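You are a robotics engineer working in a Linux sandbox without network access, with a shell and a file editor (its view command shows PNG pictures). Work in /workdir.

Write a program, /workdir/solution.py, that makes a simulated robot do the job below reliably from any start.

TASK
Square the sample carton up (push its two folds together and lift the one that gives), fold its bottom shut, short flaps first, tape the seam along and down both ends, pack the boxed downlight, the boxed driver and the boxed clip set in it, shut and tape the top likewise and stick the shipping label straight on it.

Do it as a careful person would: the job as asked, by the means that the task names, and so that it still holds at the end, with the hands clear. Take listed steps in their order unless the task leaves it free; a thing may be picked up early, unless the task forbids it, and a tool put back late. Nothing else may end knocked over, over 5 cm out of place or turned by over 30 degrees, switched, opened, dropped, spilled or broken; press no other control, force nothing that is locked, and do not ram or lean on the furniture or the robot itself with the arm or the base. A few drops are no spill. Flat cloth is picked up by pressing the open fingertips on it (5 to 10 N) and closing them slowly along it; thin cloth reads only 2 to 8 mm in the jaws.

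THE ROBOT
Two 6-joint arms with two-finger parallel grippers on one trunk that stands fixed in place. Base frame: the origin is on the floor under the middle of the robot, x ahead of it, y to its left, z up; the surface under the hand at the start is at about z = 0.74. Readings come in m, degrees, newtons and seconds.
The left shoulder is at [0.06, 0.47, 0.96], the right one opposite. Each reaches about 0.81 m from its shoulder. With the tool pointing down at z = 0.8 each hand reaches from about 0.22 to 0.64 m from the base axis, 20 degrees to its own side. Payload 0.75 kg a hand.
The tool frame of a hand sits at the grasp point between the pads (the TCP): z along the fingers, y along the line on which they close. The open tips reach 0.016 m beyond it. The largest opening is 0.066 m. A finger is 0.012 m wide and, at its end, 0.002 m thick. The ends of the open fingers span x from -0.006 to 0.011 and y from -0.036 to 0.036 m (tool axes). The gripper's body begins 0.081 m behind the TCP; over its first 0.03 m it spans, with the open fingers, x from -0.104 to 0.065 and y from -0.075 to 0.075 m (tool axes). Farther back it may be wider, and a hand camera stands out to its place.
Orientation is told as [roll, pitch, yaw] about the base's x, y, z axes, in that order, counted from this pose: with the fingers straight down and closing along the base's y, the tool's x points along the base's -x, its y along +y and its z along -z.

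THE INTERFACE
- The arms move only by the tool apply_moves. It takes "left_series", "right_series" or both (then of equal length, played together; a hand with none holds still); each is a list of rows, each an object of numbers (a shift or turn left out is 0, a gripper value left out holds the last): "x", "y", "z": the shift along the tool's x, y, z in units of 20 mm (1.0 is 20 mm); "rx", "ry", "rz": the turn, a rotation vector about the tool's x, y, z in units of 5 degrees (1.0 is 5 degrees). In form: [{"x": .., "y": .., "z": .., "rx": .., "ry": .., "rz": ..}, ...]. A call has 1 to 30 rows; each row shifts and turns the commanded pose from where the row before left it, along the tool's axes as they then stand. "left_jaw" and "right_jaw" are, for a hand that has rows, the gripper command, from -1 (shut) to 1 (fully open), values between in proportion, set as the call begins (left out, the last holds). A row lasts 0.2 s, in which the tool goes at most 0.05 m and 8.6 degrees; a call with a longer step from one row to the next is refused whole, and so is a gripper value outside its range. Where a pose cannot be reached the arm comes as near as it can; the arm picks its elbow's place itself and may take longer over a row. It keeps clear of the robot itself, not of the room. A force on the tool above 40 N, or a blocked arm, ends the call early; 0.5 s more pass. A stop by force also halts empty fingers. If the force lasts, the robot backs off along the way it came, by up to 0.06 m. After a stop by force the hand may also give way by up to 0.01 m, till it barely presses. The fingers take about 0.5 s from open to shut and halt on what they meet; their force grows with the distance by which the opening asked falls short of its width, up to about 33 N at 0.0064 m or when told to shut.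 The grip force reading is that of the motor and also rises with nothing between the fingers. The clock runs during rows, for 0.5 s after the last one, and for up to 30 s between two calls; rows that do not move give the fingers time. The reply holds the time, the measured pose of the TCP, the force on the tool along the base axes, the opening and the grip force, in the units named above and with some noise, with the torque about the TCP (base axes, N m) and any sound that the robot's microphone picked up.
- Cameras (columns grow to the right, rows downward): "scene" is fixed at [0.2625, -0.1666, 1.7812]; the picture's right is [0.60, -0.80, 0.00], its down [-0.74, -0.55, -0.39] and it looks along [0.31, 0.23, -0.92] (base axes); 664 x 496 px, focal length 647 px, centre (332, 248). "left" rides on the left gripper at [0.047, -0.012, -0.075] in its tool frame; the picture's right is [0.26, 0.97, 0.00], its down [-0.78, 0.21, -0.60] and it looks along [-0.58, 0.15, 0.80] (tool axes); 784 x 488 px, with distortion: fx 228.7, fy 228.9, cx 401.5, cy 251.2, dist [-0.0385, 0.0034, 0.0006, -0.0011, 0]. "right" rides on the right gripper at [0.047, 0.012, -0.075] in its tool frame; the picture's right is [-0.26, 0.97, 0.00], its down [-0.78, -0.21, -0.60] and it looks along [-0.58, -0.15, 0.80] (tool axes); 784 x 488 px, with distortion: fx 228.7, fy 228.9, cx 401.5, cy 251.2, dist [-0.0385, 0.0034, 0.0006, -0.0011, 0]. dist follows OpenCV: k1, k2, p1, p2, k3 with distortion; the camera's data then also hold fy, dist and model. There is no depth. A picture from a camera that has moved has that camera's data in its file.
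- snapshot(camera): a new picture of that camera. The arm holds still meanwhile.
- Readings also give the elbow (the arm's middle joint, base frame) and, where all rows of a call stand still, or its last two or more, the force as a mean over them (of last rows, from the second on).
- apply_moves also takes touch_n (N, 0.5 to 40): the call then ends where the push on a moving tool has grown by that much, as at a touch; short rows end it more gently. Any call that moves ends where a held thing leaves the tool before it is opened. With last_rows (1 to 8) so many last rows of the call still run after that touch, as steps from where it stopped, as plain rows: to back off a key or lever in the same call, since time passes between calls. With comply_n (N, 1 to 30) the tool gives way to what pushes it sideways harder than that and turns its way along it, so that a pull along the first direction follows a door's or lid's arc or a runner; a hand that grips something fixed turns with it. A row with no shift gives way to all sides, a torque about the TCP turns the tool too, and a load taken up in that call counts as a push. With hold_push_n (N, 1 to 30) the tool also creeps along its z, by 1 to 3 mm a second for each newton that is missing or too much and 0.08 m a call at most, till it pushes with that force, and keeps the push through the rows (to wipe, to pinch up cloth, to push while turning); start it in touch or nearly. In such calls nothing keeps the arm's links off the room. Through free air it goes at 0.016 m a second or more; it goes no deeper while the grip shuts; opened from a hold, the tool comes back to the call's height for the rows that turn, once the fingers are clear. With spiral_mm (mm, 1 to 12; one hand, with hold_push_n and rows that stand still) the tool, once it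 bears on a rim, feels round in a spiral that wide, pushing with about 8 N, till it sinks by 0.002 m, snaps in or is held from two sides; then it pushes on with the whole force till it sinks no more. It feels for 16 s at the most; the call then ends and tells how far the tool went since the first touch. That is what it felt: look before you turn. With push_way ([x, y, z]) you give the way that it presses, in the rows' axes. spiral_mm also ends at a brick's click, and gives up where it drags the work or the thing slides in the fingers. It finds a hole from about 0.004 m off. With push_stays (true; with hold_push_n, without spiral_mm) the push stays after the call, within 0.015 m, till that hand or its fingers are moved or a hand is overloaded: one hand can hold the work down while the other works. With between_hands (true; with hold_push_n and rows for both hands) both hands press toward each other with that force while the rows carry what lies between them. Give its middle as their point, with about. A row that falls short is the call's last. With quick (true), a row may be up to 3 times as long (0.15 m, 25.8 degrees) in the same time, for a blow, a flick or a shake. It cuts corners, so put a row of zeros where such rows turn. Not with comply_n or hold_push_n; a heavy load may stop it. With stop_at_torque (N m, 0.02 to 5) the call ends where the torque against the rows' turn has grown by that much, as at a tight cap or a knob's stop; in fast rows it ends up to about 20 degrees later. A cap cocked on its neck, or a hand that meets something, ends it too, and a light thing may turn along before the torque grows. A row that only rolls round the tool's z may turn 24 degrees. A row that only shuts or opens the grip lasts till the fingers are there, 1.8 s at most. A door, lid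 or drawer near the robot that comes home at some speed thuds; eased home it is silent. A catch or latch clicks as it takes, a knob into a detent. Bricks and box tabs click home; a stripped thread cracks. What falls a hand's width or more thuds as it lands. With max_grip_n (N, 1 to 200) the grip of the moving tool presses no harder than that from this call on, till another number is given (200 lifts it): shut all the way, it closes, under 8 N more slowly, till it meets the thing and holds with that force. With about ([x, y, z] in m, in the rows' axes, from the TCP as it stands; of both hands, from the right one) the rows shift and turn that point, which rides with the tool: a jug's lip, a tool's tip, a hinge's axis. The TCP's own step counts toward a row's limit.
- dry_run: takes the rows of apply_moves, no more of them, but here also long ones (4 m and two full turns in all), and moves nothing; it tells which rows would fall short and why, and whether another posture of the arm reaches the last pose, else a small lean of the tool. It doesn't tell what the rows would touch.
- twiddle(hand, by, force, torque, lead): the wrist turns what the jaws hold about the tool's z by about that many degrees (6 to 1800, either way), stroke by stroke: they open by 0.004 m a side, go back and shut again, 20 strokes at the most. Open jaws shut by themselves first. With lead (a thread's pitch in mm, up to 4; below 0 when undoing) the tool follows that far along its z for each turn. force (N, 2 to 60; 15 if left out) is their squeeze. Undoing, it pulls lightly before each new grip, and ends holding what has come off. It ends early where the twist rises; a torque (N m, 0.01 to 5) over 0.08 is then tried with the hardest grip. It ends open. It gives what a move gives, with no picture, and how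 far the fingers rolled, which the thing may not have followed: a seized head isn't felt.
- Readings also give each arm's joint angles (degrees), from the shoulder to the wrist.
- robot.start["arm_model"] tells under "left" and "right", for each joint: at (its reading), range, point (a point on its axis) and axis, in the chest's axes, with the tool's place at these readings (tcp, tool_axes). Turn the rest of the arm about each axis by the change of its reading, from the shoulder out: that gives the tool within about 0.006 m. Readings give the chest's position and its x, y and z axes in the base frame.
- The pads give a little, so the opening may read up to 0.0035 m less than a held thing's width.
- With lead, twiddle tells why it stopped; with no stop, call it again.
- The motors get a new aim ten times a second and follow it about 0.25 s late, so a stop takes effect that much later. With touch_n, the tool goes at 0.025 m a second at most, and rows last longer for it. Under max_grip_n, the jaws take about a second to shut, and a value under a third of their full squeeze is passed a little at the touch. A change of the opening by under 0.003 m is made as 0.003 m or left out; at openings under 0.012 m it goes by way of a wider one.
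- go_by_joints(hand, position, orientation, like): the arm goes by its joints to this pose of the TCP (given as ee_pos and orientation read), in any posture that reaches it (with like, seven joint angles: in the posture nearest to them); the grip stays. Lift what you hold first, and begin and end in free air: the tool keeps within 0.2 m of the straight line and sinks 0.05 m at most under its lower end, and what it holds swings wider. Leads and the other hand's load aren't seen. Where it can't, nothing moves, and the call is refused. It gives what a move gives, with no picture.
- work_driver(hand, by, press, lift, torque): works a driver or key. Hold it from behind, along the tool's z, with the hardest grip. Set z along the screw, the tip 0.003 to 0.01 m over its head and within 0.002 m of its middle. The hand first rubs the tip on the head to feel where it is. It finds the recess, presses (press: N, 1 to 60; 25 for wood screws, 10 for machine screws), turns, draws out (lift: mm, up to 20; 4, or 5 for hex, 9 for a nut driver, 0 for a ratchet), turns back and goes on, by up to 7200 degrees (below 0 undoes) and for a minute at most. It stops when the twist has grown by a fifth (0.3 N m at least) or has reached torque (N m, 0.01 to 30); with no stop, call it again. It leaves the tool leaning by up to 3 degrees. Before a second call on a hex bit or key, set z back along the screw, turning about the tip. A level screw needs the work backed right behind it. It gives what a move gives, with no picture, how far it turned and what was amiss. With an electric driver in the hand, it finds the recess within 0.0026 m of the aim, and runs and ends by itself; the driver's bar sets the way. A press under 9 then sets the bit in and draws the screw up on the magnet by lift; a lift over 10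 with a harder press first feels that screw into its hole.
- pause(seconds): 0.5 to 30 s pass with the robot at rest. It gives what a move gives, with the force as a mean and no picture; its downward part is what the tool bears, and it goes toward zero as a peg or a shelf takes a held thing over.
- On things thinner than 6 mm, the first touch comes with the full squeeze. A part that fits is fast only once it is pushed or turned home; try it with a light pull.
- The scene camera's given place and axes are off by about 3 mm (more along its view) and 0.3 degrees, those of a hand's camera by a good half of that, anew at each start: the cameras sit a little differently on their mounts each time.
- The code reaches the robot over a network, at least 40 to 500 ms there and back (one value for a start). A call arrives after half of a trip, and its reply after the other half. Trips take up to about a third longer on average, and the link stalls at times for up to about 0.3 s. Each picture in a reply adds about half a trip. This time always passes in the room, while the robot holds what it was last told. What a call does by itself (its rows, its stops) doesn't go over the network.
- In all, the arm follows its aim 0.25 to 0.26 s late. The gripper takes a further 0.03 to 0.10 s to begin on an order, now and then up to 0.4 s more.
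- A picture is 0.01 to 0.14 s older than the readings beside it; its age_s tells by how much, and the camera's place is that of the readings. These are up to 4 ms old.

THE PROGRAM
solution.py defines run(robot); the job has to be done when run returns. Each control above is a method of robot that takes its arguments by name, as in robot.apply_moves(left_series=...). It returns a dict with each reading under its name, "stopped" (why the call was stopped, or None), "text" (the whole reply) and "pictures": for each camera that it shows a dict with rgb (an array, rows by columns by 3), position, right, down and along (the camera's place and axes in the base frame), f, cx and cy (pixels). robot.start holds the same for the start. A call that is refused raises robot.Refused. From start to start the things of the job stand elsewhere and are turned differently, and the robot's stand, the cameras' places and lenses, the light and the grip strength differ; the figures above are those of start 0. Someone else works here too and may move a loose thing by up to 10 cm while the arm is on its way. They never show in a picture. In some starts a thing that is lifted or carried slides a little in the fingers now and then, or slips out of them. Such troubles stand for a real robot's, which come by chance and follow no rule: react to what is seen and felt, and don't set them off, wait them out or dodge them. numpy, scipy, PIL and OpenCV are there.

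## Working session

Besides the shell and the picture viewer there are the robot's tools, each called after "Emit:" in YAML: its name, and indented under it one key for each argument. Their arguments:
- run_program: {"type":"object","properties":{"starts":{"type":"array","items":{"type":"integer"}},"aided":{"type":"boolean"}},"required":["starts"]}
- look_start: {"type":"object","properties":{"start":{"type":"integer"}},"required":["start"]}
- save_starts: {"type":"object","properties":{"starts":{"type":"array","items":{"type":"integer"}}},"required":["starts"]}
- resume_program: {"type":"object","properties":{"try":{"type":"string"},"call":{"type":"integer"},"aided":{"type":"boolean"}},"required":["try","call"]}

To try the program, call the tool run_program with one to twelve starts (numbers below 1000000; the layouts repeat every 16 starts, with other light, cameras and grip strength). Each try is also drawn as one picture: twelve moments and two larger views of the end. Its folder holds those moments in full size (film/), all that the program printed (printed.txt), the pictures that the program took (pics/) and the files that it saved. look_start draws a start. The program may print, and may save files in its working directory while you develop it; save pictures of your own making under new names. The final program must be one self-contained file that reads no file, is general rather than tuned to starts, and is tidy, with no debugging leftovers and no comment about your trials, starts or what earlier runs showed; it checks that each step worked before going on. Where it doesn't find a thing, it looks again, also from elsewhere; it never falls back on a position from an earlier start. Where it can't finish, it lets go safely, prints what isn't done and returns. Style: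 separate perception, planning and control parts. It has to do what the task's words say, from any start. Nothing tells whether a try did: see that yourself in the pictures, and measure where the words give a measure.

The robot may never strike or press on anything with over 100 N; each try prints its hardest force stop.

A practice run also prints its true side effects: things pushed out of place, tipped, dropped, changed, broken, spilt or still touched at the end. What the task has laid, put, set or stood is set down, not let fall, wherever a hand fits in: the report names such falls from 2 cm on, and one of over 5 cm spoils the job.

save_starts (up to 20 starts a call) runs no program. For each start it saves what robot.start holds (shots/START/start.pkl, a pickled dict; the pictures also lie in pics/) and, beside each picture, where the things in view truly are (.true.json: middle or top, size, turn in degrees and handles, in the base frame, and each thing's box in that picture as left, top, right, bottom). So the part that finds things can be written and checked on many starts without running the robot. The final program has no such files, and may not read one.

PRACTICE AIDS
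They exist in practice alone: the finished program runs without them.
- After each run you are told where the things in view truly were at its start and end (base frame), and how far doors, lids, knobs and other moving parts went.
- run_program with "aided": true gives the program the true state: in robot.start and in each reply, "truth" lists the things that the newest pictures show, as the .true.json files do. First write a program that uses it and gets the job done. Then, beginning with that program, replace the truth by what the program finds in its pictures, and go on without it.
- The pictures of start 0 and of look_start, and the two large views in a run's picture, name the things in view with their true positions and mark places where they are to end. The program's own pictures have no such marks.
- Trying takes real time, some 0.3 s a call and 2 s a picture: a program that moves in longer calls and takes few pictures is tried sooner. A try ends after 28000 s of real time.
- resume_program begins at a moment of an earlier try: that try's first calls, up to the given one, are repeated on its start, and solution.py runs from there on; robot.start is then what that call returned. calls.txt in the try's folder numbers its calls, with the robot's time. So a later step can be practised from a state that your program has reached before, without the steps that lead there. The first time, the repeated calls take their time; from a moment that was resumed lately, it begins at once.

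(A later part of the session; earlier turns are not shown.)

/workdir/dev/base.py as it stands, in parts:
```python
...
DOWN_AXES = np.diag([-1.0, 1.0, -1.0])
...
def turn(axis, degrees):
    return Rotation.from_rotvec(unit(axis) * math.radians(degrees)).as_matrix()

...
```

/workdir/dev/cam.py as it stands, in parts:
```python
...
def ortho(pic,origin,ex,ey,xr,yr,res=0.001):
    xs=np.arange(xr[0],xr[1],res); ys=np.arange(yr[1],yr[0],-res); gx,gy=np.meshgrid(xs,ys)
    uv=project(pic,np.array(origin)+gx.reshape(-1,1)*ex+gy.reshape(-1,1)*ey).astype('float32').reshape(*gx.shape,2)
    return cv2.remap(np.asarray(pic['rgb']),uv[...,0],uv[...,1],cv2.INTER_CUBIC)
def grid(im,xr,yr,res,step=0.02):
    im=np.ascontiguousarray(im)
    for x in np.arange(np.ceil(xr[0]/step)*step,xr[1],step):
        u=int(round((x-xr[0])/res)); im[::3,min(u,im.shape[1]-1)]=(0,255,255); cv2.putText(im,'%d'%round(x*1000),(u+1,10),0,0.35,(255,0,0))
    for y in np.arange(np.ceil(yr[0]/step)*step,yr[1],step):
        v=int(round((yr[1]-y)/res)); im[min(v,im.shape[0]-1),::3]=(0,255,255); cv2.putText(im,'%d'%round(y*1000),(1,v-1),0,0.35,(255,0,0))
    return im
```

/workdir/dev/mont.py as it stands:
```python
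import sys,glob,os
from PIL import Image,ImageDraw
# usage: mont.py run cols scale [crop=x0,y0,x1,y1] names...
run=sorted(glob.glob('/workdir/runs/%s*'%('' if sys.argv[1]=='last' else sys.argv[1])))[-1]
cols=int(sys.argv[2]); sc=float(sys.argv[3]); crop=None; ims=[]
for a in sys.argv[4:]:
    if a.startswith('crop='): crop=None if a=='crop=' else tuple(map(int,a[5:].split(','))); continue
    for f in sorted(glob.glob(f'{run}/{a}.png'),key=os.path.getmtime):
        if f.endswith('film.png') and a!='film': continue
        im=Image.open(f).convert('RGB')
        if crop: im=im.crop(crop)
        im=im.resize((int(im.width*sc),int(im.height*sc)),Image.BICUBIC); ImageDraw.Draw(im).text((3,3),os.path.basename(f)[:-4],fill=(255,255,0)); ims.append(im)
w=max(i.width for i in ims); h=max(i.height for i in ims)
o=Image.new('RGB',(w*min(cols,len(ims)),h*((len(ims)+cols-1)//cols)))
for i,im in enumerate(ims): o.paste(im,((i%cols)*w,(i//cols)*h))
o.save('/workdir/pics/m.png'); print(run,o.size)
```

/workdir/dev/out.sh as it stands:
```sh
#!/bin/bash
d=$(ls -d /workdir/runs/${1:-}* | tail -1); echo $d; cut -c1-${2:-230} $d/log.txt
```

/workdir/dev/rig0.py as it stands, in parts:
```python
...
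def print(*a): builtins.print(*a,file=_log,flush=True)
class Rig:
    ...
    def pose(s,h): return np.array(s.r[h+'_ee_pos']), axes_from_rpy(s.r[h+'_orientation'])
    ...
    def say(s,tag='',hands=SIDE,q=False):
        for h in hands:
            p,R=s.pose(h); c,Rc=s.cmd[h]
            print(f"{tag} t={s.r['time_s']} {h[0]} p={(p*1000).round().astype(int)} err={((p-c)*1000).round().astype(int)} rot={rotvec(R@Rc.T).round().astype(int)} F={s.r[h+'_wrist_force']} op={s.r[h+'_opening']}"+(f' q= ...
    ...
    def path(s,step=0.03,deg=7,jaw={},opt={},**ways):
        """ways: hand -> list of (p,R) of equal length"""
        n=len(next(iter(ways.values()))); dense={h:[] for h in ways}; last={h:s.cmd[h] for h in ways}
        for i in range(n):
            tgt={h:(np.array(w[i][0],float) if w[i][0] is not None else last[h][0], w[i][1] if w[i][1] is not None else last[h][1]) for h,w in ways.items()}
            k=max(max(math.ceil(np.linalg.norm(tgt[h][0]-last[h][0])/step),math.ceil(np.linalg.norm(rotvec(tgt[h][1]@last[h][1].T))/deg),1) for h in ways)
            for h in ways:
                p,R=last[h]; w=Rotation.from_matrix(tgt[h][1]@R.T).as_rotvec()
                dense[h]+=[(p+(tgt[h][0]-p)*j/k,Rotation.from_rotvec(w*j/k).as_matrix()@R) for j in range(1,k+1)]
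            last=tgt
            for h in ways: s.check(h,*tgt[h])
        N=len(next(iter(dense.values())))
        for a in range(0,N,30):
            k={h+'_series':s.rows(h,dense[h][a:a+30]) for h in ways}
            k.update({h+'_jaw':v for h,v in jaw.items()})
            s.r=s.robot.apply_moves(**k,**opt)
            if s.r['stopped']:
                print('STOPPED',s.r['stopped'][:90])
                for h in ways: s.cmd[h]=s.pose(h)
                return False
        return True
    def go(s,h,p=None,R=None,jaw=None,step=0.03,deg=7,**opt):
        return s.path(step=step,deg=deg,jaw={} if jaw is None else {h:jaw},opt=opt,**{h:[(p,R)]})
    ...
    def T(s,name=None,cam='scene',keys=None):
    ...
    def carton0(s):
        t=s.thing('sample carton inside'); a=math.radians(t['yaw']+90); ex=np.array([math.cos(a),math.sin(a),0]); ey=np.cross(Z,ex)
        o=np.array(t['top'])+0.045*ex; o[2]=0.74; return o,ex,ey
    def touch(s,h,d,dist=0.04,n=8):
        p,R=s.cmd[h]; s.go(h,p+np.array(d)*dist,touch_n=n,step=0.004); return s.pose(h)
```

```bash
cd /workdir; dev/out.sh; python3 dev/mont.py last 4 0.8 crop=200,100,664,450 d30 s10 s20 s35 s55 s90 rel rel2
```

```text
/workdir/runs/007_start11
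a t=3.2 l p=[409 146 786] err=[ 1 -3  6] rot=[0 0 0] F=[0.2, -0.6, 1.7] op=0.0 
a t=3.2 r p=[ 315 -295  784] err=[3 6 5] rot=[ 1 -1  0] F=[1.0, 0.9, 0.8] op=0.0 
STOPPED stopped in row 11 (left hand): the force on the tool changed by as much as was asked; the 
touch t=5.9 l p=[409 146 756] err=[0 0 0] rot=[0 0 0] F=[1.0, -1.7, 1.6] op=0.0 
STOPPED stopped in row 9 (right hand): the force on the tool changed by as much as was asked; the 
touch t=8.4 r p=[ 314 -296  758] err=[0 0 0] rot=[0 0 0] F=[-0.4, -0.1, 1.3] op=0.0 
[0.00119528 0.13771115 0.00141113] [ 0.00061606 -0.30483721  0.00432961]
b t=9.3 l p=[408 147 756] err=[ 2  3 -3] rot=[0 0 0] F=[2.3, -0.7, -1.1] op=0.0 
b t=9.3 r p=[ 311 -297  758] err=[-3 -1 -4] rot=[0 1 0] F=[-1.0, -1.2, -3.1] op=0.0 
[0.00090015 0.13798824 0.00140438] [-0.002376   -0.30688846  0.0046729 ]
d0.012 t=11.1 l p=[405 136 760] err=[0 3 2] rot=[0 0 0] F=[-4.4, 3.8, 2.1] op=0.0 
d0.012 t=11.1 r p=[ 314 -286  761] err=[-2 -2 -1] rot=[0 0 0] F=[-1.9, -1.1, 0.3] op=0.0 
  T d12 bb=0 bt=0 bw=178 fb=0 ft=0 lb=0 lt=0 lw=2 ~in[0.334, 0.018, 0.828] yaw -102.0
[-0.0001818   0.12606374  0.0050112 ] [-0.00155105 -0.294927    0.00709434]
d0.018 t=12.8 l p=[404 132 760] err=[1 5 2] rot=[0 0 0] F=[-4.2, 4.3, 1.5] op=0.0 
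d0.018 t=12.8 r p=[ 317 -279  763] err=[0 0 1] rot=[0 0 0] F=[-1.5, -1.9, 1.8] op=0.0 
  T d18 bb=0 bt=0 bw=178 fb=0 ft=0 lb=0 lt=0 lw=2 ~in[0.334, 0.018, 0.828] yaw -102.0
[0.00026079 0.12199549 0.00510438] [ 1.84824508e-04 -2.87269085e-01  9.01665421e-03]
d0.024 t=14.4 l p=[406 130 759] err=[4 9 2] rot=[0 0 1] F=[-4.1, 6.7, 3.2] op=0.0 
d0.024 t=14.4 r p=[ 318 -277  762] err=[ 0 -5  0] rot=[0 0 0] F=[-2.7, -6.3, 2.6] op=0.0 
  T d24 bb=0 bt=0 bw=178 fb=0 ft=0 lb=0 lt=0 lw=2 ~in[0.335, 0.017, 0.828] yaw -102.0
[0.00160814 0.12100332 0.00439098] [ 0.00066625 -0.28560947  0.00788342]
d0.030 t=16.1 l p=[408 130 759] err=[ 7 14  2] rot=[1 0 1] F=[-4.1, 11.5, 6.6] op=0.0 
d0.030 t=16.1 r p=[ 319 -277  761] err=[  0 -10  -1] rot=[ 0  0 -1] F=[-7.1, -12.2, 6.6] op=0.0 
  T d30 bb=0 bt=0 bw=178 fb=0 ft=0 lb=0 lt=0 lw=2 ~in[0.337, 0.016, 0.828] yaw -102.0
[0.00432306 0.12086282 0.00436476] [ 0.00193428 -0.28531319  0.00705058]
arc5 t=17.4 l p=[412 131 758] err=[10  8  1] rot=[0 0 1] F=[3.4, 3.0, 6.9] op=0.0 
arc5 t=17.4 r p=[ 319 -276  761] err=[ 0 -7 -6] rot=[-1  0 -1] F=[-0.3, -5.2, -0.8] op=0.0 
  T s5 bb=0 bt=0 bw=178 fb=0 ft=0 lb=0 lt=0 lw=2 ~in[0.339, 0.017, 0.829] yaw -103.0
arc10 t=19.0 l p=[412 132 758] err=[10  9  1] rot=[1 0 1] F=[3.7, 4.1, 6.2] op=0.0 
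arc10 t=19.0 r p=[ 321 -276  775] err=[ 2 -8 -6] rot=[-1  0 -1] F=[2.2, -7.0, -2.8] op=0.0 
  T s10 bb=0 bt=0 bw=178 fb=0 ft=0 lb=0 lt=0 lw=2 ~in[0.341, 0.021, 0.832] yaw -103.0
arc20 t=21.0 l p=[415 137 758] err=[12 13  1] rot=[ 1 -1  1] F=[4.3, 7.4, 4.5] op=0.0 
arc20 t=21.0 r p=[ 324 -271  801] err=[  3 -10  -7] rot=[-1  0 -1] F=[1.0, -9.4, -3.0] op=0.0 
  T s20 bb=0 bt=0 bw=178 fb=0 ft=0 lb=0 lt=0 lw=2 ~in[0.345, 0.031, 0.84] yaw -102.0
arc35 t=23.6 l p=[421 146 757] err=[18 20  1] rot=[ 1 -1  2] F=[0.8, 11.8, 2.8] op=0.0 
arc35 t=23.6 r p=[ 325 -260  832] err=[  0 -18 -12] rot=[-2  1 -2] F=[-2.9, -15.2, -1.6] op=0.0 
  T s35 bb=0 bt=0 bw=178 fb=0 ft=0 lb=0 lt=0 lw=2 ~in[0.352, 0.046, 0.848] yaw -103.0
arc55 t=26.9 l p=[417 142 755] err=[14 14  1] rot=[ 1 -1  2] F=[-0.1, 4.2, 0.3] op=0.0 
arc55 t=26.9 r p=[ 333 -209  875] err=[-1 -8 -7] rot=[-1  0  0] F=[-1.1, -1.7, -1.5] op=0.0 
  T s55 bb=0 bt=0 bw=125 fb=0 ft=0 lb=0 lt=0 lw=55 rb=-0 ~in[0.339, 0.018, 0.829] yaw -102.0
arc75 t=30.2 l p=[409 131 756] err=[5 2 3] rot=[ 0 -1  1] F=[0.9, 2.1, -1.0] op=0.0 
arc75 t=30.2 r p=[ 343 -156  903] err=[-1 -6 -2] rot=[-1  0  0] F=[-2.9, -4.5, 1.2] op=0.0 
  T s75 bb=0 bt=0 bw=109 ft=0 lb=0 lt=0 lw=71 rb=-0 rt=-0 rw=71 ~in[0.338, 0.018, 0.844] yaw -101.0
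arc90 t=32.9 l p=[409 132 755] err=[5 3 2] rot=[ 0 -1  1] F=[1.1, 2.3, 0.9] op=0.0 
arc90 t=32.9 r p=[ 354 -113  908] err=[ 0 -5 -2] rot=[0 0 0] F=[-2.5, -3.1, 1.5] op=0.0 
  T s90 bb=0 bt=0 bw=122 ft=0 lb=0 lt=0 lw=58 rb=-0 rt=-0 rw=58 ~in[0.345, 0.056, 0.875] yaw -102.0
  T rel bb=0 bt=0 bw=138 ft=0 lb=0 lt=0 lw=42 rb=-0 rt=-0 rw=42 ~in[0.34, 0.04, 0.862] yaw -102.0
  T rel2 bb=0 bt=0 bw=138 ft=0 lb=0 lt=0 lw=42 rb=-0 rt=-0 rw=42 ~in[0.34, 0.04, 0.862] yaw -102.0
/workdir/runs/007_start11 (1484, 560)
```

View /workdir/pics/m.png

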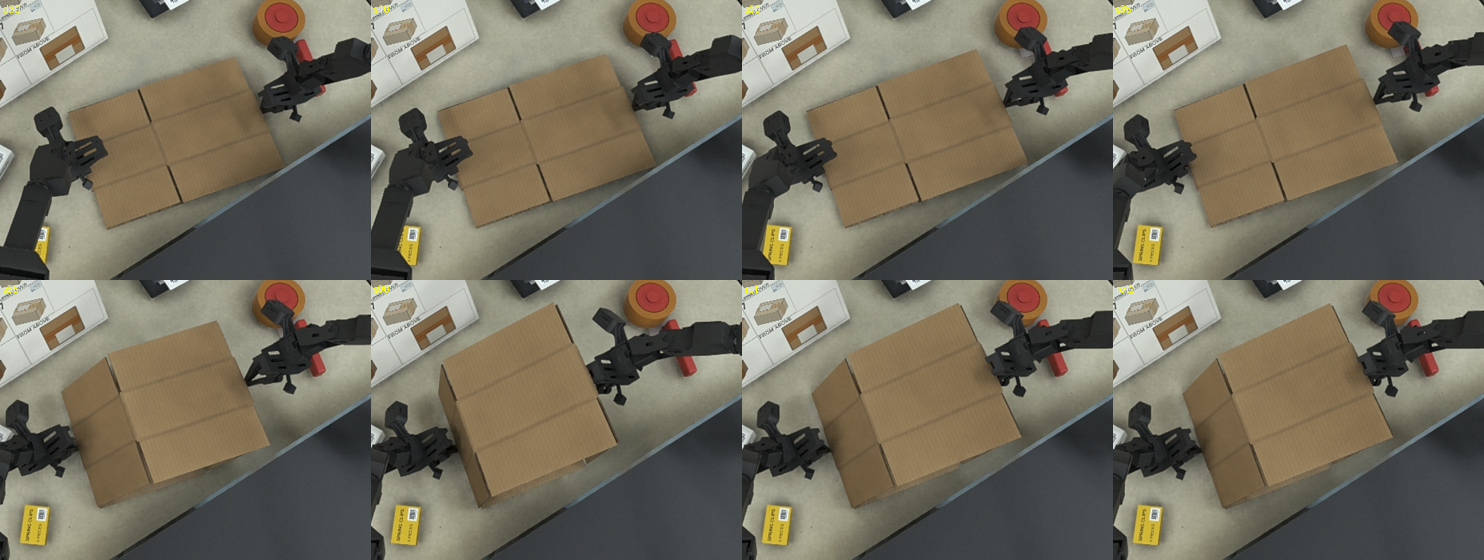

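```bash
cd /workdir; cat runs/007_start11/calls.txt | tr '\n' ';'; cat > solution.py <<'E'
import sys; sys.path.insert(0,'/workdir/dev')
from rig0 import *
def run(robot):
    g=Rig(robot); D=DOWN_AXES
    g.T('a')
    o,ex,ey=g.carton0(); F=np.column_stack([ex,ey,Z])
    tip=np.array([0,0,0.015])
    def P(y,z,t): R=F@turn(X,t)@D; return (o+ey*y+Z*z-R@tip,R)
    g.go('left',*P(0.128,0.004,-45))
    def arc(a,off=0):
        g.path(step=0.005,right=[P(-0.12+0.003-off-0.14*math.cos(math.radians(a)),0.135*math.sin(math.radians(a)),50)]); g.say('arc%d'%a,['right']); g.T('s%d'%a)
    for a in (65,75,85,92,80,70,60,50): arc(a)
    robot.pause(seconds=10); g.T('rel2')
E
```

```text
1 3.2 s apply_moves;2 5.9 s apply_moves;3 8.4 s apply_moves;4 9.3 s apply_moves;5 11.1 s apply_moves;6 11.2 s snapshot;7 12.8 s apply_moves;8 12.8 s snapshot;9 14.4 s apply_moves;10 14.5 s snapshot;11 16.1 s apply_moves;12 16.2 s snapshot;13 17.4 s apply_moves;14 17.4 s snapshot;15 19.0 s apply_moves;16 19.0 s snapshot;17 21.0 s apply_moves;18 21.1 s snapshot;19 23.6 s apply_moves;20 23.7 s snapshot;21 26.9 s apply_moves;22 26.9 s snapshot;23 30.2 s apply_moves;24 30.2 s snapshot;25 32.9 s apply_moves;26 33.0 s snapshot;27 34.9 s apply_moves;28 35.0 s snapshot;29 45.8 s pause;30 45.8 s snapshot;
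```

Emit:
resume_program:
  try: "007_start11"
  call: 22
  aided: true

```text
start 11: the program ran to its end; ended at 54 s after 20 calls; force stops 0; side effects: order left is still touched; order right is still touched; picture: runs/008_start11/film.png
truly, at the start (base frame, m): sample carton middle [0.378, 0.009, 0.742], turned -102.0 degrees; boxed downlight middle [0.495, 0.324, 0.761], turned -60.0 degrees; sample carton inside top [0.334, 0.018, 0.828], turned -102.0 degrees; boxed driver middle [0.305, 0.422, 0.756], turned 6.0 degrees; boxed clip set middle [0.321, 0.292, 0.755], turned -37.0 degrees; shipping label middle [0.66, -0.255, 0.815], turned -91.0 degrees; sample carton back wall middle [0.343, -0.158, 0.752], turned to 178.0 degrees (shut 90.0, open 0.0); sample carton back bottom flap middle [0.251, -0.138, 0.752], turned to 0.0 degrees (shut 90.0, open 0.0); sample carton left wall middle [0.385, 0.043, 0.749], turned to 2.0 degrees (shut 90.0, open 0.0); sample carton back top flap middle [0.434, -0.177, 0.752], turned to 0.0 degrees (shut 90.0, open 0.0); sample carton front bottom flap middle [0.286, 0.028, 0.742], turned to 0.0 degrees (shut 90.0, open 0.0); sample carton left bottom flap middle [0.297, 0.062, 0.749], turned to 0.0 degrees (shut 90.0, open 0.0); sample carton front top flap middle [0.469, -0.011, 0.742], turned to 0.0 degrees (shut 90.0, open 0.0); sample carton left top flap middle [0.473, 0.024, 0.749], turned to 0.0 degrees (shut 90.0, open 0.0); leaflet middle [0.727, 0.136, 0.873], turned -86.0 degrees; red tape gun middle [0.428, -0.428, 0.769], turned -16.0 degrees
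truly, at the end (base frame, m): sample carton middle [0.378, 0.004, 0.765], turned -100.0 degrees; boxed downlight middle [0.495, 0.324, 0.761], turned -60.0 degrees; sample carton inside top [0.337, 0.028, 0.85], turned -100.0 degrees; boxed driver middle [0.305, 0.422, 0.756], turned 6.0 degrees; boxed clip set middle [0.321, 0.292, 0.755], turned -37.0 degrees; shipping label middle [0.66, -0.255, 0.815], turned -91.0 degrees; sample carton right wall middle [0.348, -0.171, 0.851], turned to 35.5 degrees (shut 90.0, open 0.0); sample carton right bottom flap middle [0.26, -0.155, 0.851], turned to -0.2 degrees (shut 90.0, open 0.0); sample carton left wall middle [0.388, 0.064, 0.807], turned to 35.5 degrees (shut 90.0, open 0.0); sample carton back wall middle [0.359, -0.11, 0.893], turned to 144.5 degrees (shut 90.0, open 0.0); sample carton right top flap middle [0.437, -0.186, 0.851], turned to -0.2 degrees (shut 90.0, open 0.0); sample carton left top flap middle [0.477, 0.049, 0.807], turned to 0.0 degrees (shut 90.0, open 0.0); sample carton left bottom flap middle [0.3, 0.08, 0.807], turned to 0.0 degrees (shut 90.0, open 0.0); sample carton back bottom flap middle [0.266, -0.094, 0.892], turned to 0.2 degrees (shut 90.0, open 0.0); sample carton back top flap middle [0.451, -0.126, 0.892], turned to 0.2 degrees (shut 90.0, open 0.0); sample carton front top flap middle [0.471, -0.012, 0.765], turned to 0.2 degrees (shut 90.0, open 0.0)
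truly, parts that move: sample carton back wall turns from 90 (shut) to 0 (open) degrees: 178 at the start, 117.4 to 178 on the way, 144.5 at the end; sample carton back bottom flap turns from 90 (shut) to 0 (open) degrees: 0 at the start, 0 to 0.2 on the way, 0.2 at the end; sample carton left wall turns from 90 (shut) to 0 (open) degrees: 2 at the start, 2 to 62.6 on the way, 35.5 at the end; sample carton back top flap turns from 90 (shut) to 0 (open) degrees: 0 at the start, 0 to 0.2 on the way, 0.2 at the end; sample carton front bottom flap turns from 90 (shut) to 0 (open) degrees: 0 at the start, 0 to 0.2 on the way, 0.2 at the end; sample carton left bottom flap turns from 90 (shut) to 0 (open) degrees: 0 at the start, 0 to 0 on the way, 0 at the end; sample carton front top flap turns from 90 (shut) to 0 (open) degrees: 0 at the start, 0 to 0.3 on the way, 0.2 at the end; sample carton left top flap turns from 90 (shut) to 0 (open) degrees: 0 at the start, 0 to 0 on the way, 0 at the end
```

```bash
cd /workdir; dev/out.sh
```

```text
/workdir/runs/008_start11
  T a bb=0 bt=0 bw=124 fb=0 ft=0 lb=0 lt=0 lw=56 rb=-0 ~in[0.338, 0.016, 0.829] yaw -102.0
arc65 t=30.0 r p=[ 345 -173  879] err=[2 4 7] rot=[ 1 -1  0] F=[-1.3, -1.5, 1.0] op=0.0 
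  T s65 bb=0 bt=0 bw=118 ft=0 lb=0 lt=0 lw=62 rb=-0 rt=-0 rw=62 ~in[0.337, 0.018, 0.838] yaw -101.0
arc75 t=31.8 r p=[ 348 -153  886] err=[0 1 6] rot=[ 1 -1  0] F=[-3.7, -4.1, 0.5] op=0.0 
  T s75 bb=0 bt=0 bw=129 fb=0 ft=0 lb=0 lt=0 lw=51 rb=-0 rt=-0 ~in[0.341, 0.035, 0.857] yaw -100.0
arc85 t=33.8 r p=[ 354 -130  891] err=[2 1 7] rot=[ 1 -1  0] F=[-3.9, -6.9, 2.2] op=0.0 
  T s85 bb=0 bt=0 bw=122 ft=0 lb=0 lt=0 lw=58 rb=-0 rt=-0 rw=58 ~in[0.344, 0.042, 0.863] yaw -100.0
arc92 t=35.4 r p=[ 356 -112  892] err=[0 3 8] rot=[ 1 -1  0] F=[-2.6, -3.6, 0.8] op=0.0 
  T s92 bb=0 bw=124 fb=0 ft=0 lb=0 lt=0 lw=56 rb=-0 rt=-0 rw=56 ~in[0.345, 0.056, 0.874] yaw -99.0
arc80 t=37.5 r p=[ 350 -134  886] err=[-1  9  3] rot=[0 0 1] F=[2.6, 3.2, -2.0] op=0.0 
  T s80 bb=0 bt=0 bw=136 ft=0 lb=0 lt=0 lw=44 rb=-0 rt=-0 rw=44 ~in[0.345, 0.059, 0.876] yaw -100.0
arc70 t=39.3 r p=[ 345 -157  879] err=[0 8 2] rot=[0 0 1] F=[3.9, 2.4, -2.0] op=0.0 
  T s70 bb=0 bt=0 bw=143 ft=0 lb=0 lt=0 lw=37 rb=-0 rt=-0 rw=37 ~in[0.342, 0.055, 0.871] yaw -99.0
arc60 t=41.1 r p=[ 341 -178  869] err=[0 9 3] rot=[1 0 1] F=[3.1, 2.6, -2.2] op=0.0 
  T s60 bb=0 bw=143 fb=0 ft=0 lb=0 lt=0 lw=37 rb=-0 rt=-0 rw=37 ~in[0.341, 0.047, 0.866] yaw -100.0
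arc50 t=43.0 r p=[ 338 -196  862] err=[ 2 11  9] rot=[ 1 -1  1] F=[-0.6, 0.3, 1.8] op=0.0 
  T s50 bb=0 bt=0 bw=144 fb=0 ft=0 lb=0 lt=0 lw=36 rb=-0 ~in[0.337, 0.029, 0.851] yaw -100.0
  T rel2 bb=0 bt=0 bw=144 fb=0 ft=0 lb=0 lt=0 lw=36 rb=-0 rt=-0 ~in[0.337, 0.028, 0.85] yaw -100.0
```

```bash
cd /workdir; python3 - <<'E'
import sys,glob,pickle; sys.path.insert(0,'dev')
from base import *; from cam import *
from PIL import Image
rows=[]
for z in (0.74,0.80):
  ims=[]
  for s in (4,10,13,1):
    pic=pickle.load(open(f'shots/{s}/start.pkl','rb'))['pictures']['scene']
    xr=(-0.65,0.65); yr=(-0.15,0.9)
    im=ortho(pic,[0,0,z],-Y,X,xr,yr,0.003); im=(255*(im/255.)**0.6).astype('uint8')
    ims.append(grid(im,xr,yr,0.003,0.1))
  rows.append(np.hstack(ims))
Image.fromarray(np.vstack(rows)).save('pics/m.png')
E
```

```text
(no output)
```

View /workdir/pics/m.png

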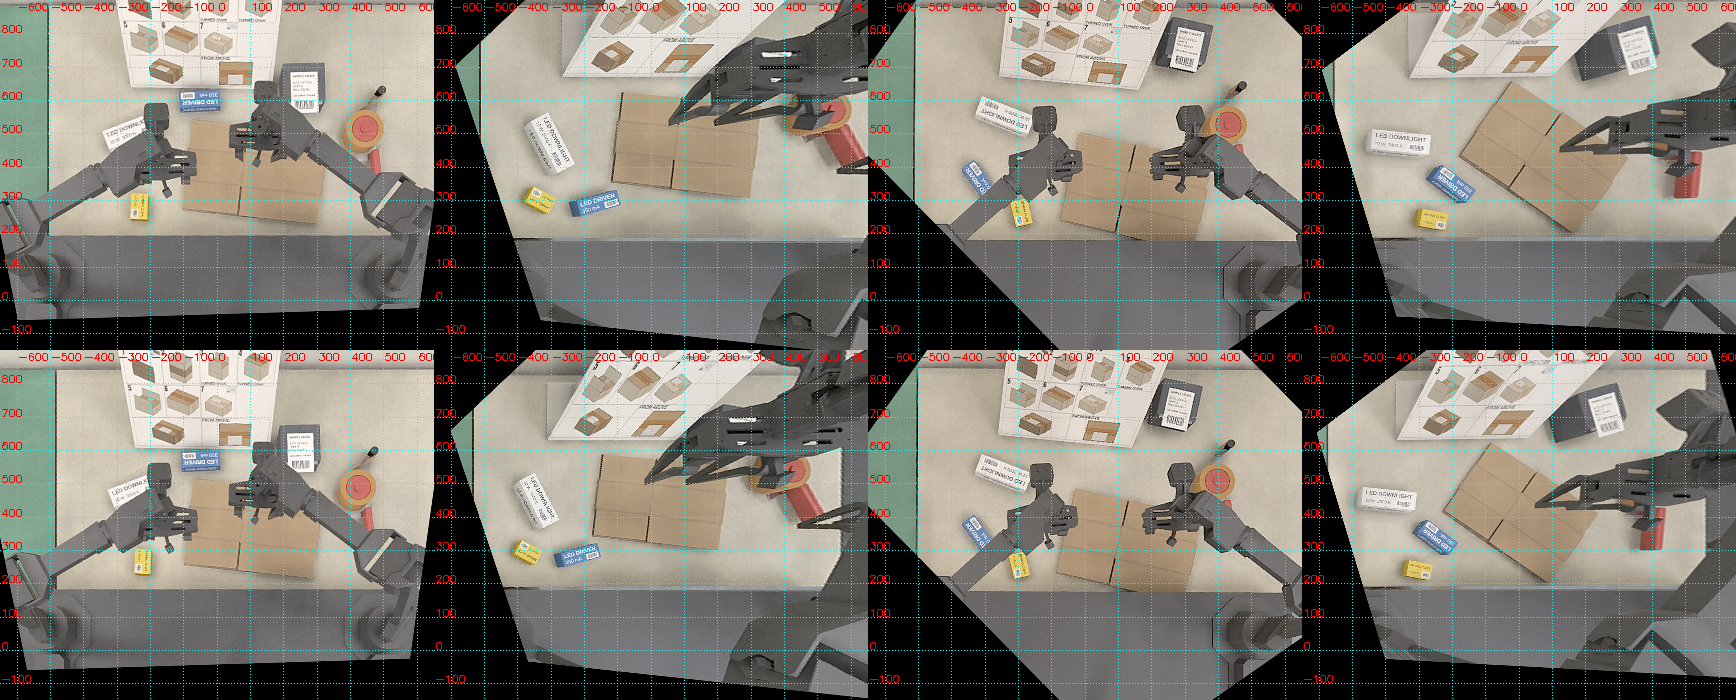

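```bash
cd /workdir
cat > solution.py <<'E'
import sys; sys.path.insert(0,'/workdir/dev')
from rig0 import *
sind=lambda a:math.sin(math.radians(a)); cosd=lambda a:math.cos(math.radians(a))
def run(robot):
    g=Rig(robot); D=DOWN_AXES
    o,ex,ey=g.carton0(); F=np.column_stack([ex,ey,Z])
    tip=np.array([0,0,0.015]); low=np.array([0,-0.034,0.015])
    def P(y,z,t,tip=tip): R=F@turn(X,t)@D; return (o+ey*y+Z*z-R@tip,R)
    Q=lambda y,z,t=30:P(y,z,t,low)
    tz=lambda h,tip=tip:(g.pose(h)[0]+g.pose(h)[1]@tip-o)@F
    g.path(jaw={'left':-1,'right':1},left=[P(0.14,0.15,-15),P(0.14,0.025,-15)],right=[Q(-0.31,0.15),Q(-0.31,0.025)])
    g.touch('left',-Z); zl=tz('left')[2]
    g.touch('right',-Z); zr=tz('right',low)[2]; print(tz('left'),tz('right',low))
    g.path(step=0.004,left=[P(0.135,zl+0.003,-15),P(0.110,zl+0.001,-15)],right=[Q(-0.305,zr+0.003),Q(-0.278,zr+0.002)]); g.say('b'); g.T('b')
    g.path(step=0.006,left=[P(0.108,zl+0.001,-30)],right=[Q(-0.263,0.08)]); g.say('c'); g.T('c')
    g.path(step=0.004,left=[P(0.108,zl+0.001,-42)],right=[Q(-0.225,0.10)]); g.say('d'); g.T('d')
    def V(a,up=0,back=0):
        h=0.17*sind(a)+0.004; y=-0.12-0.17*cosd(a)+0.033*min(cosd(a)/sind(a),0.577)
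        return Q(y+0.004-back,h-0.033-0.004+up)
    g.path(step=0.004,left=[P(0.118,zl+0.001,-42)],right=[V(55)]); g.say('e'); g.T('e')
    for top in (75,95):
        g.path(step=0.006,right=[V(a) for a in range(55,top+1,5)]); g.say('top%d'%top); g.T('top%d'%top)
        g.path(step=0.006,right=[V(a,0.02,0.01) for a in range(top,39,-5)]); g.T('rel%d'%top)
    robot.pause(seconds=10); g.T('rel')
    g.path(step=0.006,right=[V(a) for a in range(55,96,5)])
    g.go('left',*P(0.25,0.1,-42)); g.T('free')
    g.path(step=0.006,right=[V(a) for a in range(100,121,5)]); g.say('top120'); g.T('top120')
    g.path(step=0.006,right=[V(a,0.02,0.02) for a in range(115,69,-5)]); g.T('rel120')
    robot.pause(seconds=20); g.T('rel')
E
```

```text
(no output)
```

Emit:
run_program:
  starts: [11]
  aided: true

```text
start 11: the program ran to its end; ended at 89 s after 30 calls; force stops 1, the hardest at 49 N; side effects: none; picture: runs/009_start11/film.png
truly, at the start (base frame, m): sample carton middle [0.378, 0.009, 0.742], turned -102.0 degrees; boxed downlight middle [0.495, 0.324, 0.761], turned -60.0 degrees; sample carton inside top [0.334, 0.018, 0.828], turned -102.0 degrees; boxed driver middle [0.305, 0.422, 0.756], turned 6.0 degrees; boxed clip set middle [0.321, 0.292, 0.755], turned -37.0 degrees; shipping label middle [0.66, -0.255, 0.815], turned -91.0 degrees; sample carton back wall middle [0.343, -0.158, 0.752], turned to 178.0 degrees (shut 90.0, open 0.0); sample carton back bottom flap middle [0.251, -0.138, 0.752], turned to 0.0 degrees (shut 90.0, open 0.0); sample carton left wall middle [0.385, 0.043, 0.749], turned to 2.0 degrees (shut 90.0, open 0.0); sample carton back top flap middle [0.434, -0.177, 0.752], turned to 0.0 degrees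 (shut 90.0, open 0.0); sample carton front bottom flap middle [0.286, 0.028, 0.742], turned to 0.0 degrees (shut 90.0, open 0.0); sample carton left bottom flap middle [0.297, 0.062, 0.749], turned to 0.0 degrees (shut 90.0, open 0.0); sample carton front top flap middle [0.469, -0.011, 0.742], turned to 0.0 degrees (shut 90.0, open 0.0); sample carton left top flap middle [0.473, 0.024, 0.749], turned to 0.0 degrees (shut 90.0, open 0.0); leaflet middle [0.727, 0.136, 0.873], turned -86.0 degrees; red tape gun middle [0.428, -0.428, 0.769], turned -16.0 degrees
truly, at the end (base frame, m): sample carton middle [0.376, -0.006, 0.742], turned -103.0 degrees; boxed downlight middle [0.495, 0.324, 0.761], turned -60.0 degrees; sample carton inside top [0.333, 0.004, 0.828], turned -103.0 degrees; boxed driver middle [0.305, 0.422, 0.756], turned 6.0 degrees; boxed clip set middle [0.321, 0.292, 0.755], turned -37.0 degrees; shipping label middle [0.66, -0.255, 0.815], turned -91.0 degrees; sample carton back wall middle [0.34, -0.172, 0.752], turned to 178.0 degrees (shut 90.0, open 0.0); sample carton back bottom flap middle [0.248, -0.151, 0.752], turned to 0.0 degrees (shut 90.0, open 0.0); sample carton back top flap middle [0.431, -0.192, 0.752], turned to 0.0 degrees (shut 90.0, open 0.0); sample carton front bottom flap middle [0.285, 0.014, 0.742], turned to 0.0 degrees (shut 90.0, open 0.0); sample carton left wall middle [0.384, 0.028, 0.749], turned to 2.0 degrees (shut 90.0, open 0.0); sample carton front top flap middle [0.468, -0.026, 0.742], turned to 0.0 degrees (shut 90.0, open 0.0); sample carton left bottom flap middle [0.296, 0.048, 0.749], turned to 0.0 degrees (shut 90.0, open 0.0); sample carton left top flap middle [0.472, 0.009, 0.749], turned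 to 0.0 degrees (shut 90.0, open 0.0); leaflet middle [0.727, 0.136, 0.873], turned -86.0 degrees; red tape gun middle [0.428, -0.428, 0.769], turned -16.0 degrees
truly, parts that move: sample carton back wall turns from 90 (shut) to 0 (open) degrees: 178 at the start, 178 to 178 on the way, 178 at the end; sample carton back bottom flap turns from 90 (shut) to 0 (open) degrees: 0 at the start, 0 to 0 on the way, 0 at the end; sample carton left wall turns from 90 (shut) to 0 (open) degrees: 2 at the start, 2 to 2 on the way, 2 at the end; sample carton back top flap turns from 90 (shut) to 0 (open) degrees: 0 at the start, 0 to 0 on the way, 0 at the end; sample carton front bottom flap turns from 90 (shut) to 0 (open) degrees: 0 at the start, 0 to 0 on the way, 0 at the end; sample carton left bottom flap turns from 90 (shut) to 0 (open) degrees: 0 at the start, 0 to 0 on the way, 0 at the end; sample carton front top flap turns from 90 (shut) to 0 (open) degrees: 0 at the start, 0 to 0 on the way, 0 at the end; sample carton left top flap turns from 90 (shut) to 0 (open) degrees: 0 at the start, 0 to 0 on the way, 0 at the end
```

```bash
cd /workdir; dev/out.sh; python3 dev/mont.py last 5 0.7 crop=200,100,664,450 b c d e top75 top95 rel95 free top120 rel120
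```

```text
/workdir/runs/009_start11
STOPPED stopped in row 11 (left hand): the force on the tool changed by as much as was asked; the 
STOPPED stopped in row 10 (right hand): the force on the tool changed by as much as was asked; the
[0.00158718 0.13830423 0.00141113] [ 0.00236162 -0.30527662  0.00403161]
STOPPED stopped in row 9 (right hand): the force on the tool passed its limit at 49 N (the reading
b t=10.5 l p=[404 130 760] err=[0 0 0] rot=[0 0 0] F=[2.2, -1.7, -0.9] op=0.0 
b t=10.5 r p=[ 320 -270  773] err=[0 0 0] rot=[0 0 0] F=[-1.6, -2.4, 5.7] op=0.0659 
  T b bb=0 bt=0 bw=178 fb=0 ft=0 lb=0 lt=0 lw=2 ~in[0.333, 0.015, 0.828] yaw -102.0
c t=14.3 l p=[405 121 761] err=[ 3 -1  6] rot=[-1 -1  0] F=[0.1, -0.2, 2.1] op=0.0 
c t=14.3 r p=[ 324 -232  843] err=[-3 -5 -7] rot=[0 1 0] F=[-0.5, -0.3, -2.9] op=0.0661 
  T c bb=0 bt=0 bw=178 fb=0 ft=0 lb=0 lt=0 lw=2 ~in[0.333, 0.003, 0.83] yaw -103.0
d t=17.4 l p=[405 123 760] err=[ 3 -1  7] rot=[ 0 -1  0] F=[0.5, -0.2, 1.1] op=0.0 
d t=17.4 r p=[ 333 -194  867] err=[-2 -4 -3] rot=[0 0 0] F=[-2.4, -2.4, 0.4] op=0.0661 
  T d bb=0 bt=0 bw=178 fb=0 ft=0 lb=0 lt=0 lw=2 ~in[0.333, 0.004, 0.828] yaw -103.0
e t=19.8 l p=[406 131 758] err=[ 2 -2  4] rot=[0 0 0] F=[0.8, -1.8, -0.2] op=0.0 
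e t=19.8 r p=[ 340 -165  874] err=[-2 -5 -2] rot=[0 0 0] F=[-2.5, -4.1, 0.4] op=0.0661 
  T e bb=0 bt=0 bw=178 fb=0 ft=0 lb=0 lt=0 lw=2 ~in[0.333, 0.004, 0.828] yaw -103.0
top75 t=22.6 l p=[406 132 757] err=[ 1 -2  3] rot=[0 0 0] F=[0.9, -1.5, 0.8] op=0.0 
top75 t=22.6 r p=[ 350 -123  898] err=[-2 -6 -3] rot=[0 0 0] F=[-2.6, -4.3, -0.6] op=0.0661 
  T top75 bb=0 bt=0 bw=178 fb=0 ft=0 lb=0 lt=0 lw=2 ~in[0.333, 0.004, 0.828] yaw -103.0
  T rel75 bb=0 bt=0 bw=178 fb=0 ft=0 lb=0 lt=0 lw=2 ~in[0.333, 0.004, 0.828] yaw -103.0
top95 t=33.7 l p=[405 133 756] err=[ 0 -1  2] rot=[0 0 0] F=[0.6, -0.5, 0.0] op=0.0 
top95 t=33.7 r p=[359 -78 904] err=[-2 -6 -3] rot=[0 0 0] F=[-2.9, -3.0, 0.0] op=0.0661 
  T top95 bb=0 bt=0 bw=178 fb=0 ft=0 lb=0 lt=0 lw=2 ~in[0.333, 0.004, 0.828] yaw -103.0
  T rel95 bb=0 bt=0 bw=178 fb=0 ft=0 lb=0 lt=0 lw=2 ~in[0.333, 0.004, 0.828] yaw -103.0
  T rel bb=0 bt=0 bw=178 fb=0 ft=0 lb=0 lt=0 lw=2 ~in[0.333, 0.004, 0.828] yaw -103.0
  T free bb=0 bt=0 bw=178 fb=0 ft=0 lb=0 lt=0 lw=2 ~in[0.333, 0.004, 0.828] yaw -103.0
top120 t=61.8 l p=[431 264 847] err=[-1  1 -4] rot=[-1  0  0] F=[2.8, 0.2, -1.9] op=0.0 
top120 t=61.8 r p=[370 -26 880] err=[-2 -8 -4] rot=[-1  0  0] F=[-2.7, -5.5, 0.6] op=0.0661 
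  T top120 bb=0 bt=0 bw=178 fb=0 ft=0 lb=0 lt=0 lw=2 ~in[0.333, 0.004, 0.828] yaw -103.0
  T rel120 bb=0 bt=0 bw=178 fb=0 ft=0 lb=0 lt=0 lw=2 ~in[0.333, 0.004, 0.828] yaw -103.0
  T rel bb=0 bt=0 bw=178 fb=0 ft=0 lb=0 lt=0 lw=2 ~in[0.333, 0.004, 0.828] yaw -103.0
/workdir/runs/009_start11 (1620, 488)
```

View /workdir/pics/m.png

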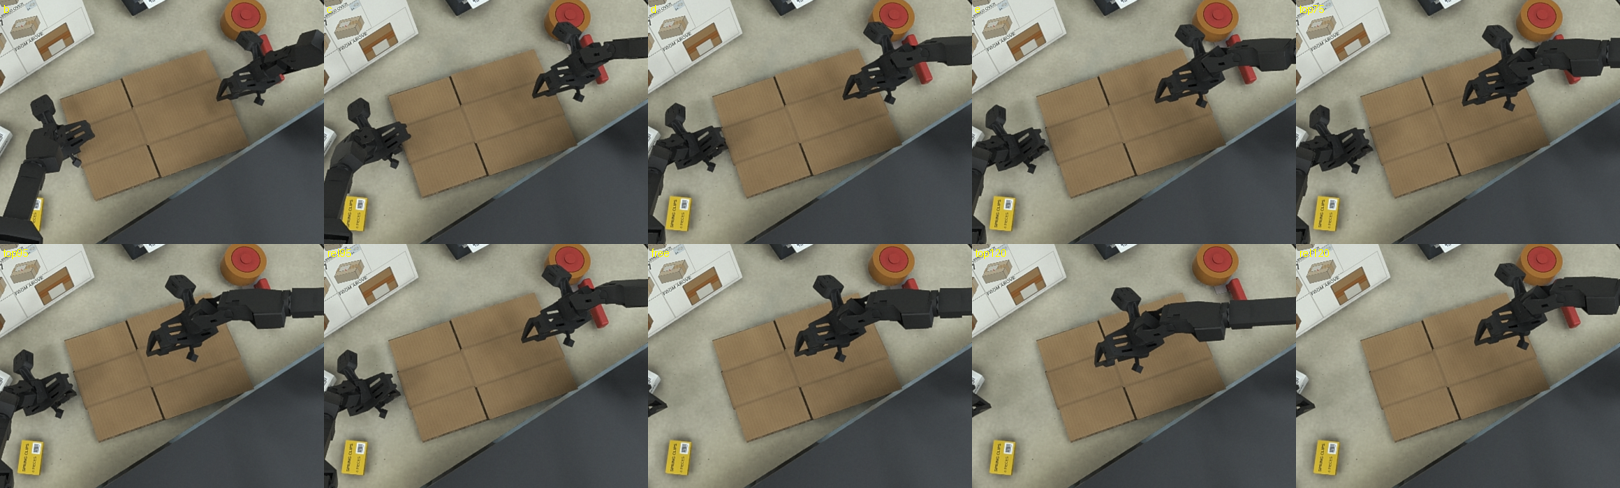

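```bash
cd /workdir
python3 - <<'E'
s=open('/workdir/dev/rig0.py').read()
s=s.replace("""            k={h+'_series':s.rows(h,dense[h][a:a+30]) for h in ways}
""","""            before=dict(s.cmd)
            k={h+'_series':s.rows(h,dense[h][a:a+30]) for h in ways}
""")
s=s.replace("""                print('STOPPED',s.r['stopped'][:90])
                for h in ways: s.cmd[h]=s.pose(h)
""","""                if 'as much as was asked' not in s.r['stopped']: print('STOPPED',s.r['stopped'])
                for h in ways:
                    pts=[before[h]]+dense[h][a:a+30]; m=s.pose(h)[0]; best=None
                    for (p,R),(p2,R2) in zip(pts,pts[1:]):
                        d=p2-p; t=np.clip((m-p)@d/max(d@d,1e-12),0,1); e=np.linalg.norm(p+t*d-m)
                        if best is None or e<best[0]: best=(e,p+t*d,R2 if t>.5 else R)
                    s.cmd[h]=best[1:]
""")
open('/workdir/dev/rig0.py','w').write(s)
s=open('/workdir/solution.py').read()
s=s.replace("left=[P(0.135,zl+0.003,-15),P(0.110,zl+0.001,-15)],right=[Q(-0.305,zr+0.003),Q(-0.278,zr+0.002)]","left=[P(0.135,zl+0.006,-15),P(0.118,zl,-15),P(0.115,zl-0.002,-15)],right=[Q(-0.308,zr+0.010),Q(-0.295,zr+0.005),Q(-0.272,zr+0.005)]")
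s=s.replace("left=[P(0.108,zl+0.001,-30)],right=[Q(-0.263,0.08)]","left=[P(0.112,zl-0.001,-30)],right=[Q(-0.258,0.08)]").replace("left=[P(0.108,zl+0.001,-42)],right=[Q(-0.225,0.10)]","left=[P(0.112,zl-0.001,-42)],right=[Q(-0.22,0.10)]").replace("P(0.118,zl+0.001,-42)","P(0.12,zl-0.001,-42)")
open('/workdir/solution.py','w').write(s)
E
```

```text
(no output)
```

Emit:
run_program:
  starts: [11]
  aided: true

```text
start 11: the program ran to its end; ended at 90 s after 31 calls; force stops 1, the hardest at 45 N; side effects: none; picture: runs/010_start11/film.png
truly, at the start (base frame, m): sample carton middle [0.378, 0.009, 0.742], turned -102.0 degrees; boxed downlight middle [0.495, 0.324, 0.761], turned -60.0 degrees; sample carton inside top [0.334, 0.018, 0.828], turned -102.0 degrees; boxed driver middle [0.305, 0.422, 0.756], turned 6.0 degrees; boxed clip set middle [0.321, 0.292, 0.755], turned -37.0 degrees; shipping label middle [0.66, -0.255, 0.815], turned -91.0 degrees; sample carton back wall middle [0.343, -0.158, 0.752], turned to 178.0 degrees (shut 90.0, open 0.0); sample carton back bottom flap middle [0.251, -0.138, 0.752], turned to 0.0 degrees (shut 90.0, open 0.0); sample carton left wall middle [0.385, 0.043, 0.749], turned to 2.0 degrees (shut 90.0, open 0.0); sample carton back top flap middle [0.434, -0.177, 0.752], turned to 0.0 degrees (shut 90.0, open 0.0); sample carton front bottom flap middle [0.286, 0.028, 0.742], turned to 0.0 degrees (shut 90.0, open 0.0); sample carton left bottom flap middle [0.297, 0.062, 0.749], turned to 0.0 degrees (shut 90.0, open 0.0); sample carton front top flap middle [0.469, -0.011, 0.742], turned to 0.0 degrees (shut 90.0, open 0.0); sample carton left top flap middle [0.473, 0.024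, 0.749], turned to 0.0 degrees (shut 90.0, open 0.0); leaflet middle [0.727, 0.136, 0.873], turned -86.0 degrees; red tape gun middle [0.428, -0.428, 0.769], turned -16.0 degrees
truly, at the end (base frame, m): sample carton middle [0.419, 0.134, 0.742], turned -101.0 degrees; boxed downlight middle [0.495, 0.325, 0.761], turned -59.0 degrees; sample carton inside top [0.375, 0.143, 0.828], turned -101.0 degrees; boxed driver middle [0.305, 0.422, 0.756], turned 6.0 degrees; boxed clip set middle [0.321, 0.31, 0.755], turned -23.0 degrees; shipping label middle [0.66, -0.255, 0.815], turned -91.0 degrees; sample carton left wall middle [0.426, 0.169, 0.75], turned to 2.9 degrees (shut 90.0, open 0.0); sample carton left bottom flap middle [0.337, 0.186, 0.75], turned to 0.2 degrees (shut 90.0, open 0.0); sample carton left top flap middle [0.514, 0.152, 0.75], turned to 0.3 degrees (shut 90.0, open 0.0); sample carton front bottom flap middle [0.327, 0.152, 0.742], turned to 0.0 degrees (shut 90.0, open 0.0); sample carton right wall middle [0.38, -0.067, 0.746], turned to 2.9 degrees (shut 90.0, open 0.0); sample carton front top flap middle [0.511, 0.117, 0.742], turned to -0.0 degrees (shut 90.0, open 0.0); sample carton back wall middle [0.387, -0.032, 0.754], turned to 177.1 degrees (shut 90.0, open 0.0); sample carton right bottom flap middle [0.292, -0.05, 0.746], turned to 0.2 degrees (shut 90.0, open 0.0); sample carton right top flap middle [0.469, -0.084, 0.746], turned to -0.0 degrees (shut 90.0, open 0.0); sample carton back bottom flap middle [0.295, -0.015, 0.754], turned to 0.2 degrees (shut 90.0, open 0.0)
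truly, parts that move: sample carton back wall turns from 90 (shut) to 0 (open) degrees: 178 at the start, 147.7 to 178 on the way, 177.1 at the end; sample carton back bottom flap turns from 90 (shut) to 0 (open) degrees: 0 at the start, 0 to 0.2 on the way, 0.2 at the end; sample carton left wall turns from 90 (shut) to 0 (open) degrees: 2 at the start, 2 to 32.3 on the way, 2.9 at the end; sample carton back top flap turns from 90 (shut) to 0 (open) degrees: 0 at the start, 0 to 0.1 on the way, 0.1 at the end; sample carton front bottom flap turns from 90 (shut) to 0 (open) degrees: 0 at the start, 0 to 0 on the way, 0 at the end; sample carton left bottom flap turns from 90 (shut) to 0 (open) degrees: 0 at the start, 0 to 0.2 on the way, 0.2 at the end; sample carton front top flap turns from 90 (shut) to 0 (open) degrees: 0 at the start, 0 to 0 on the way, -0 at the end; sample carton left top flap turns from 90 (shut) to 0 (open) degrees: 0 at the start, 0 to 0.3 on the way, 0.3 at the end
```

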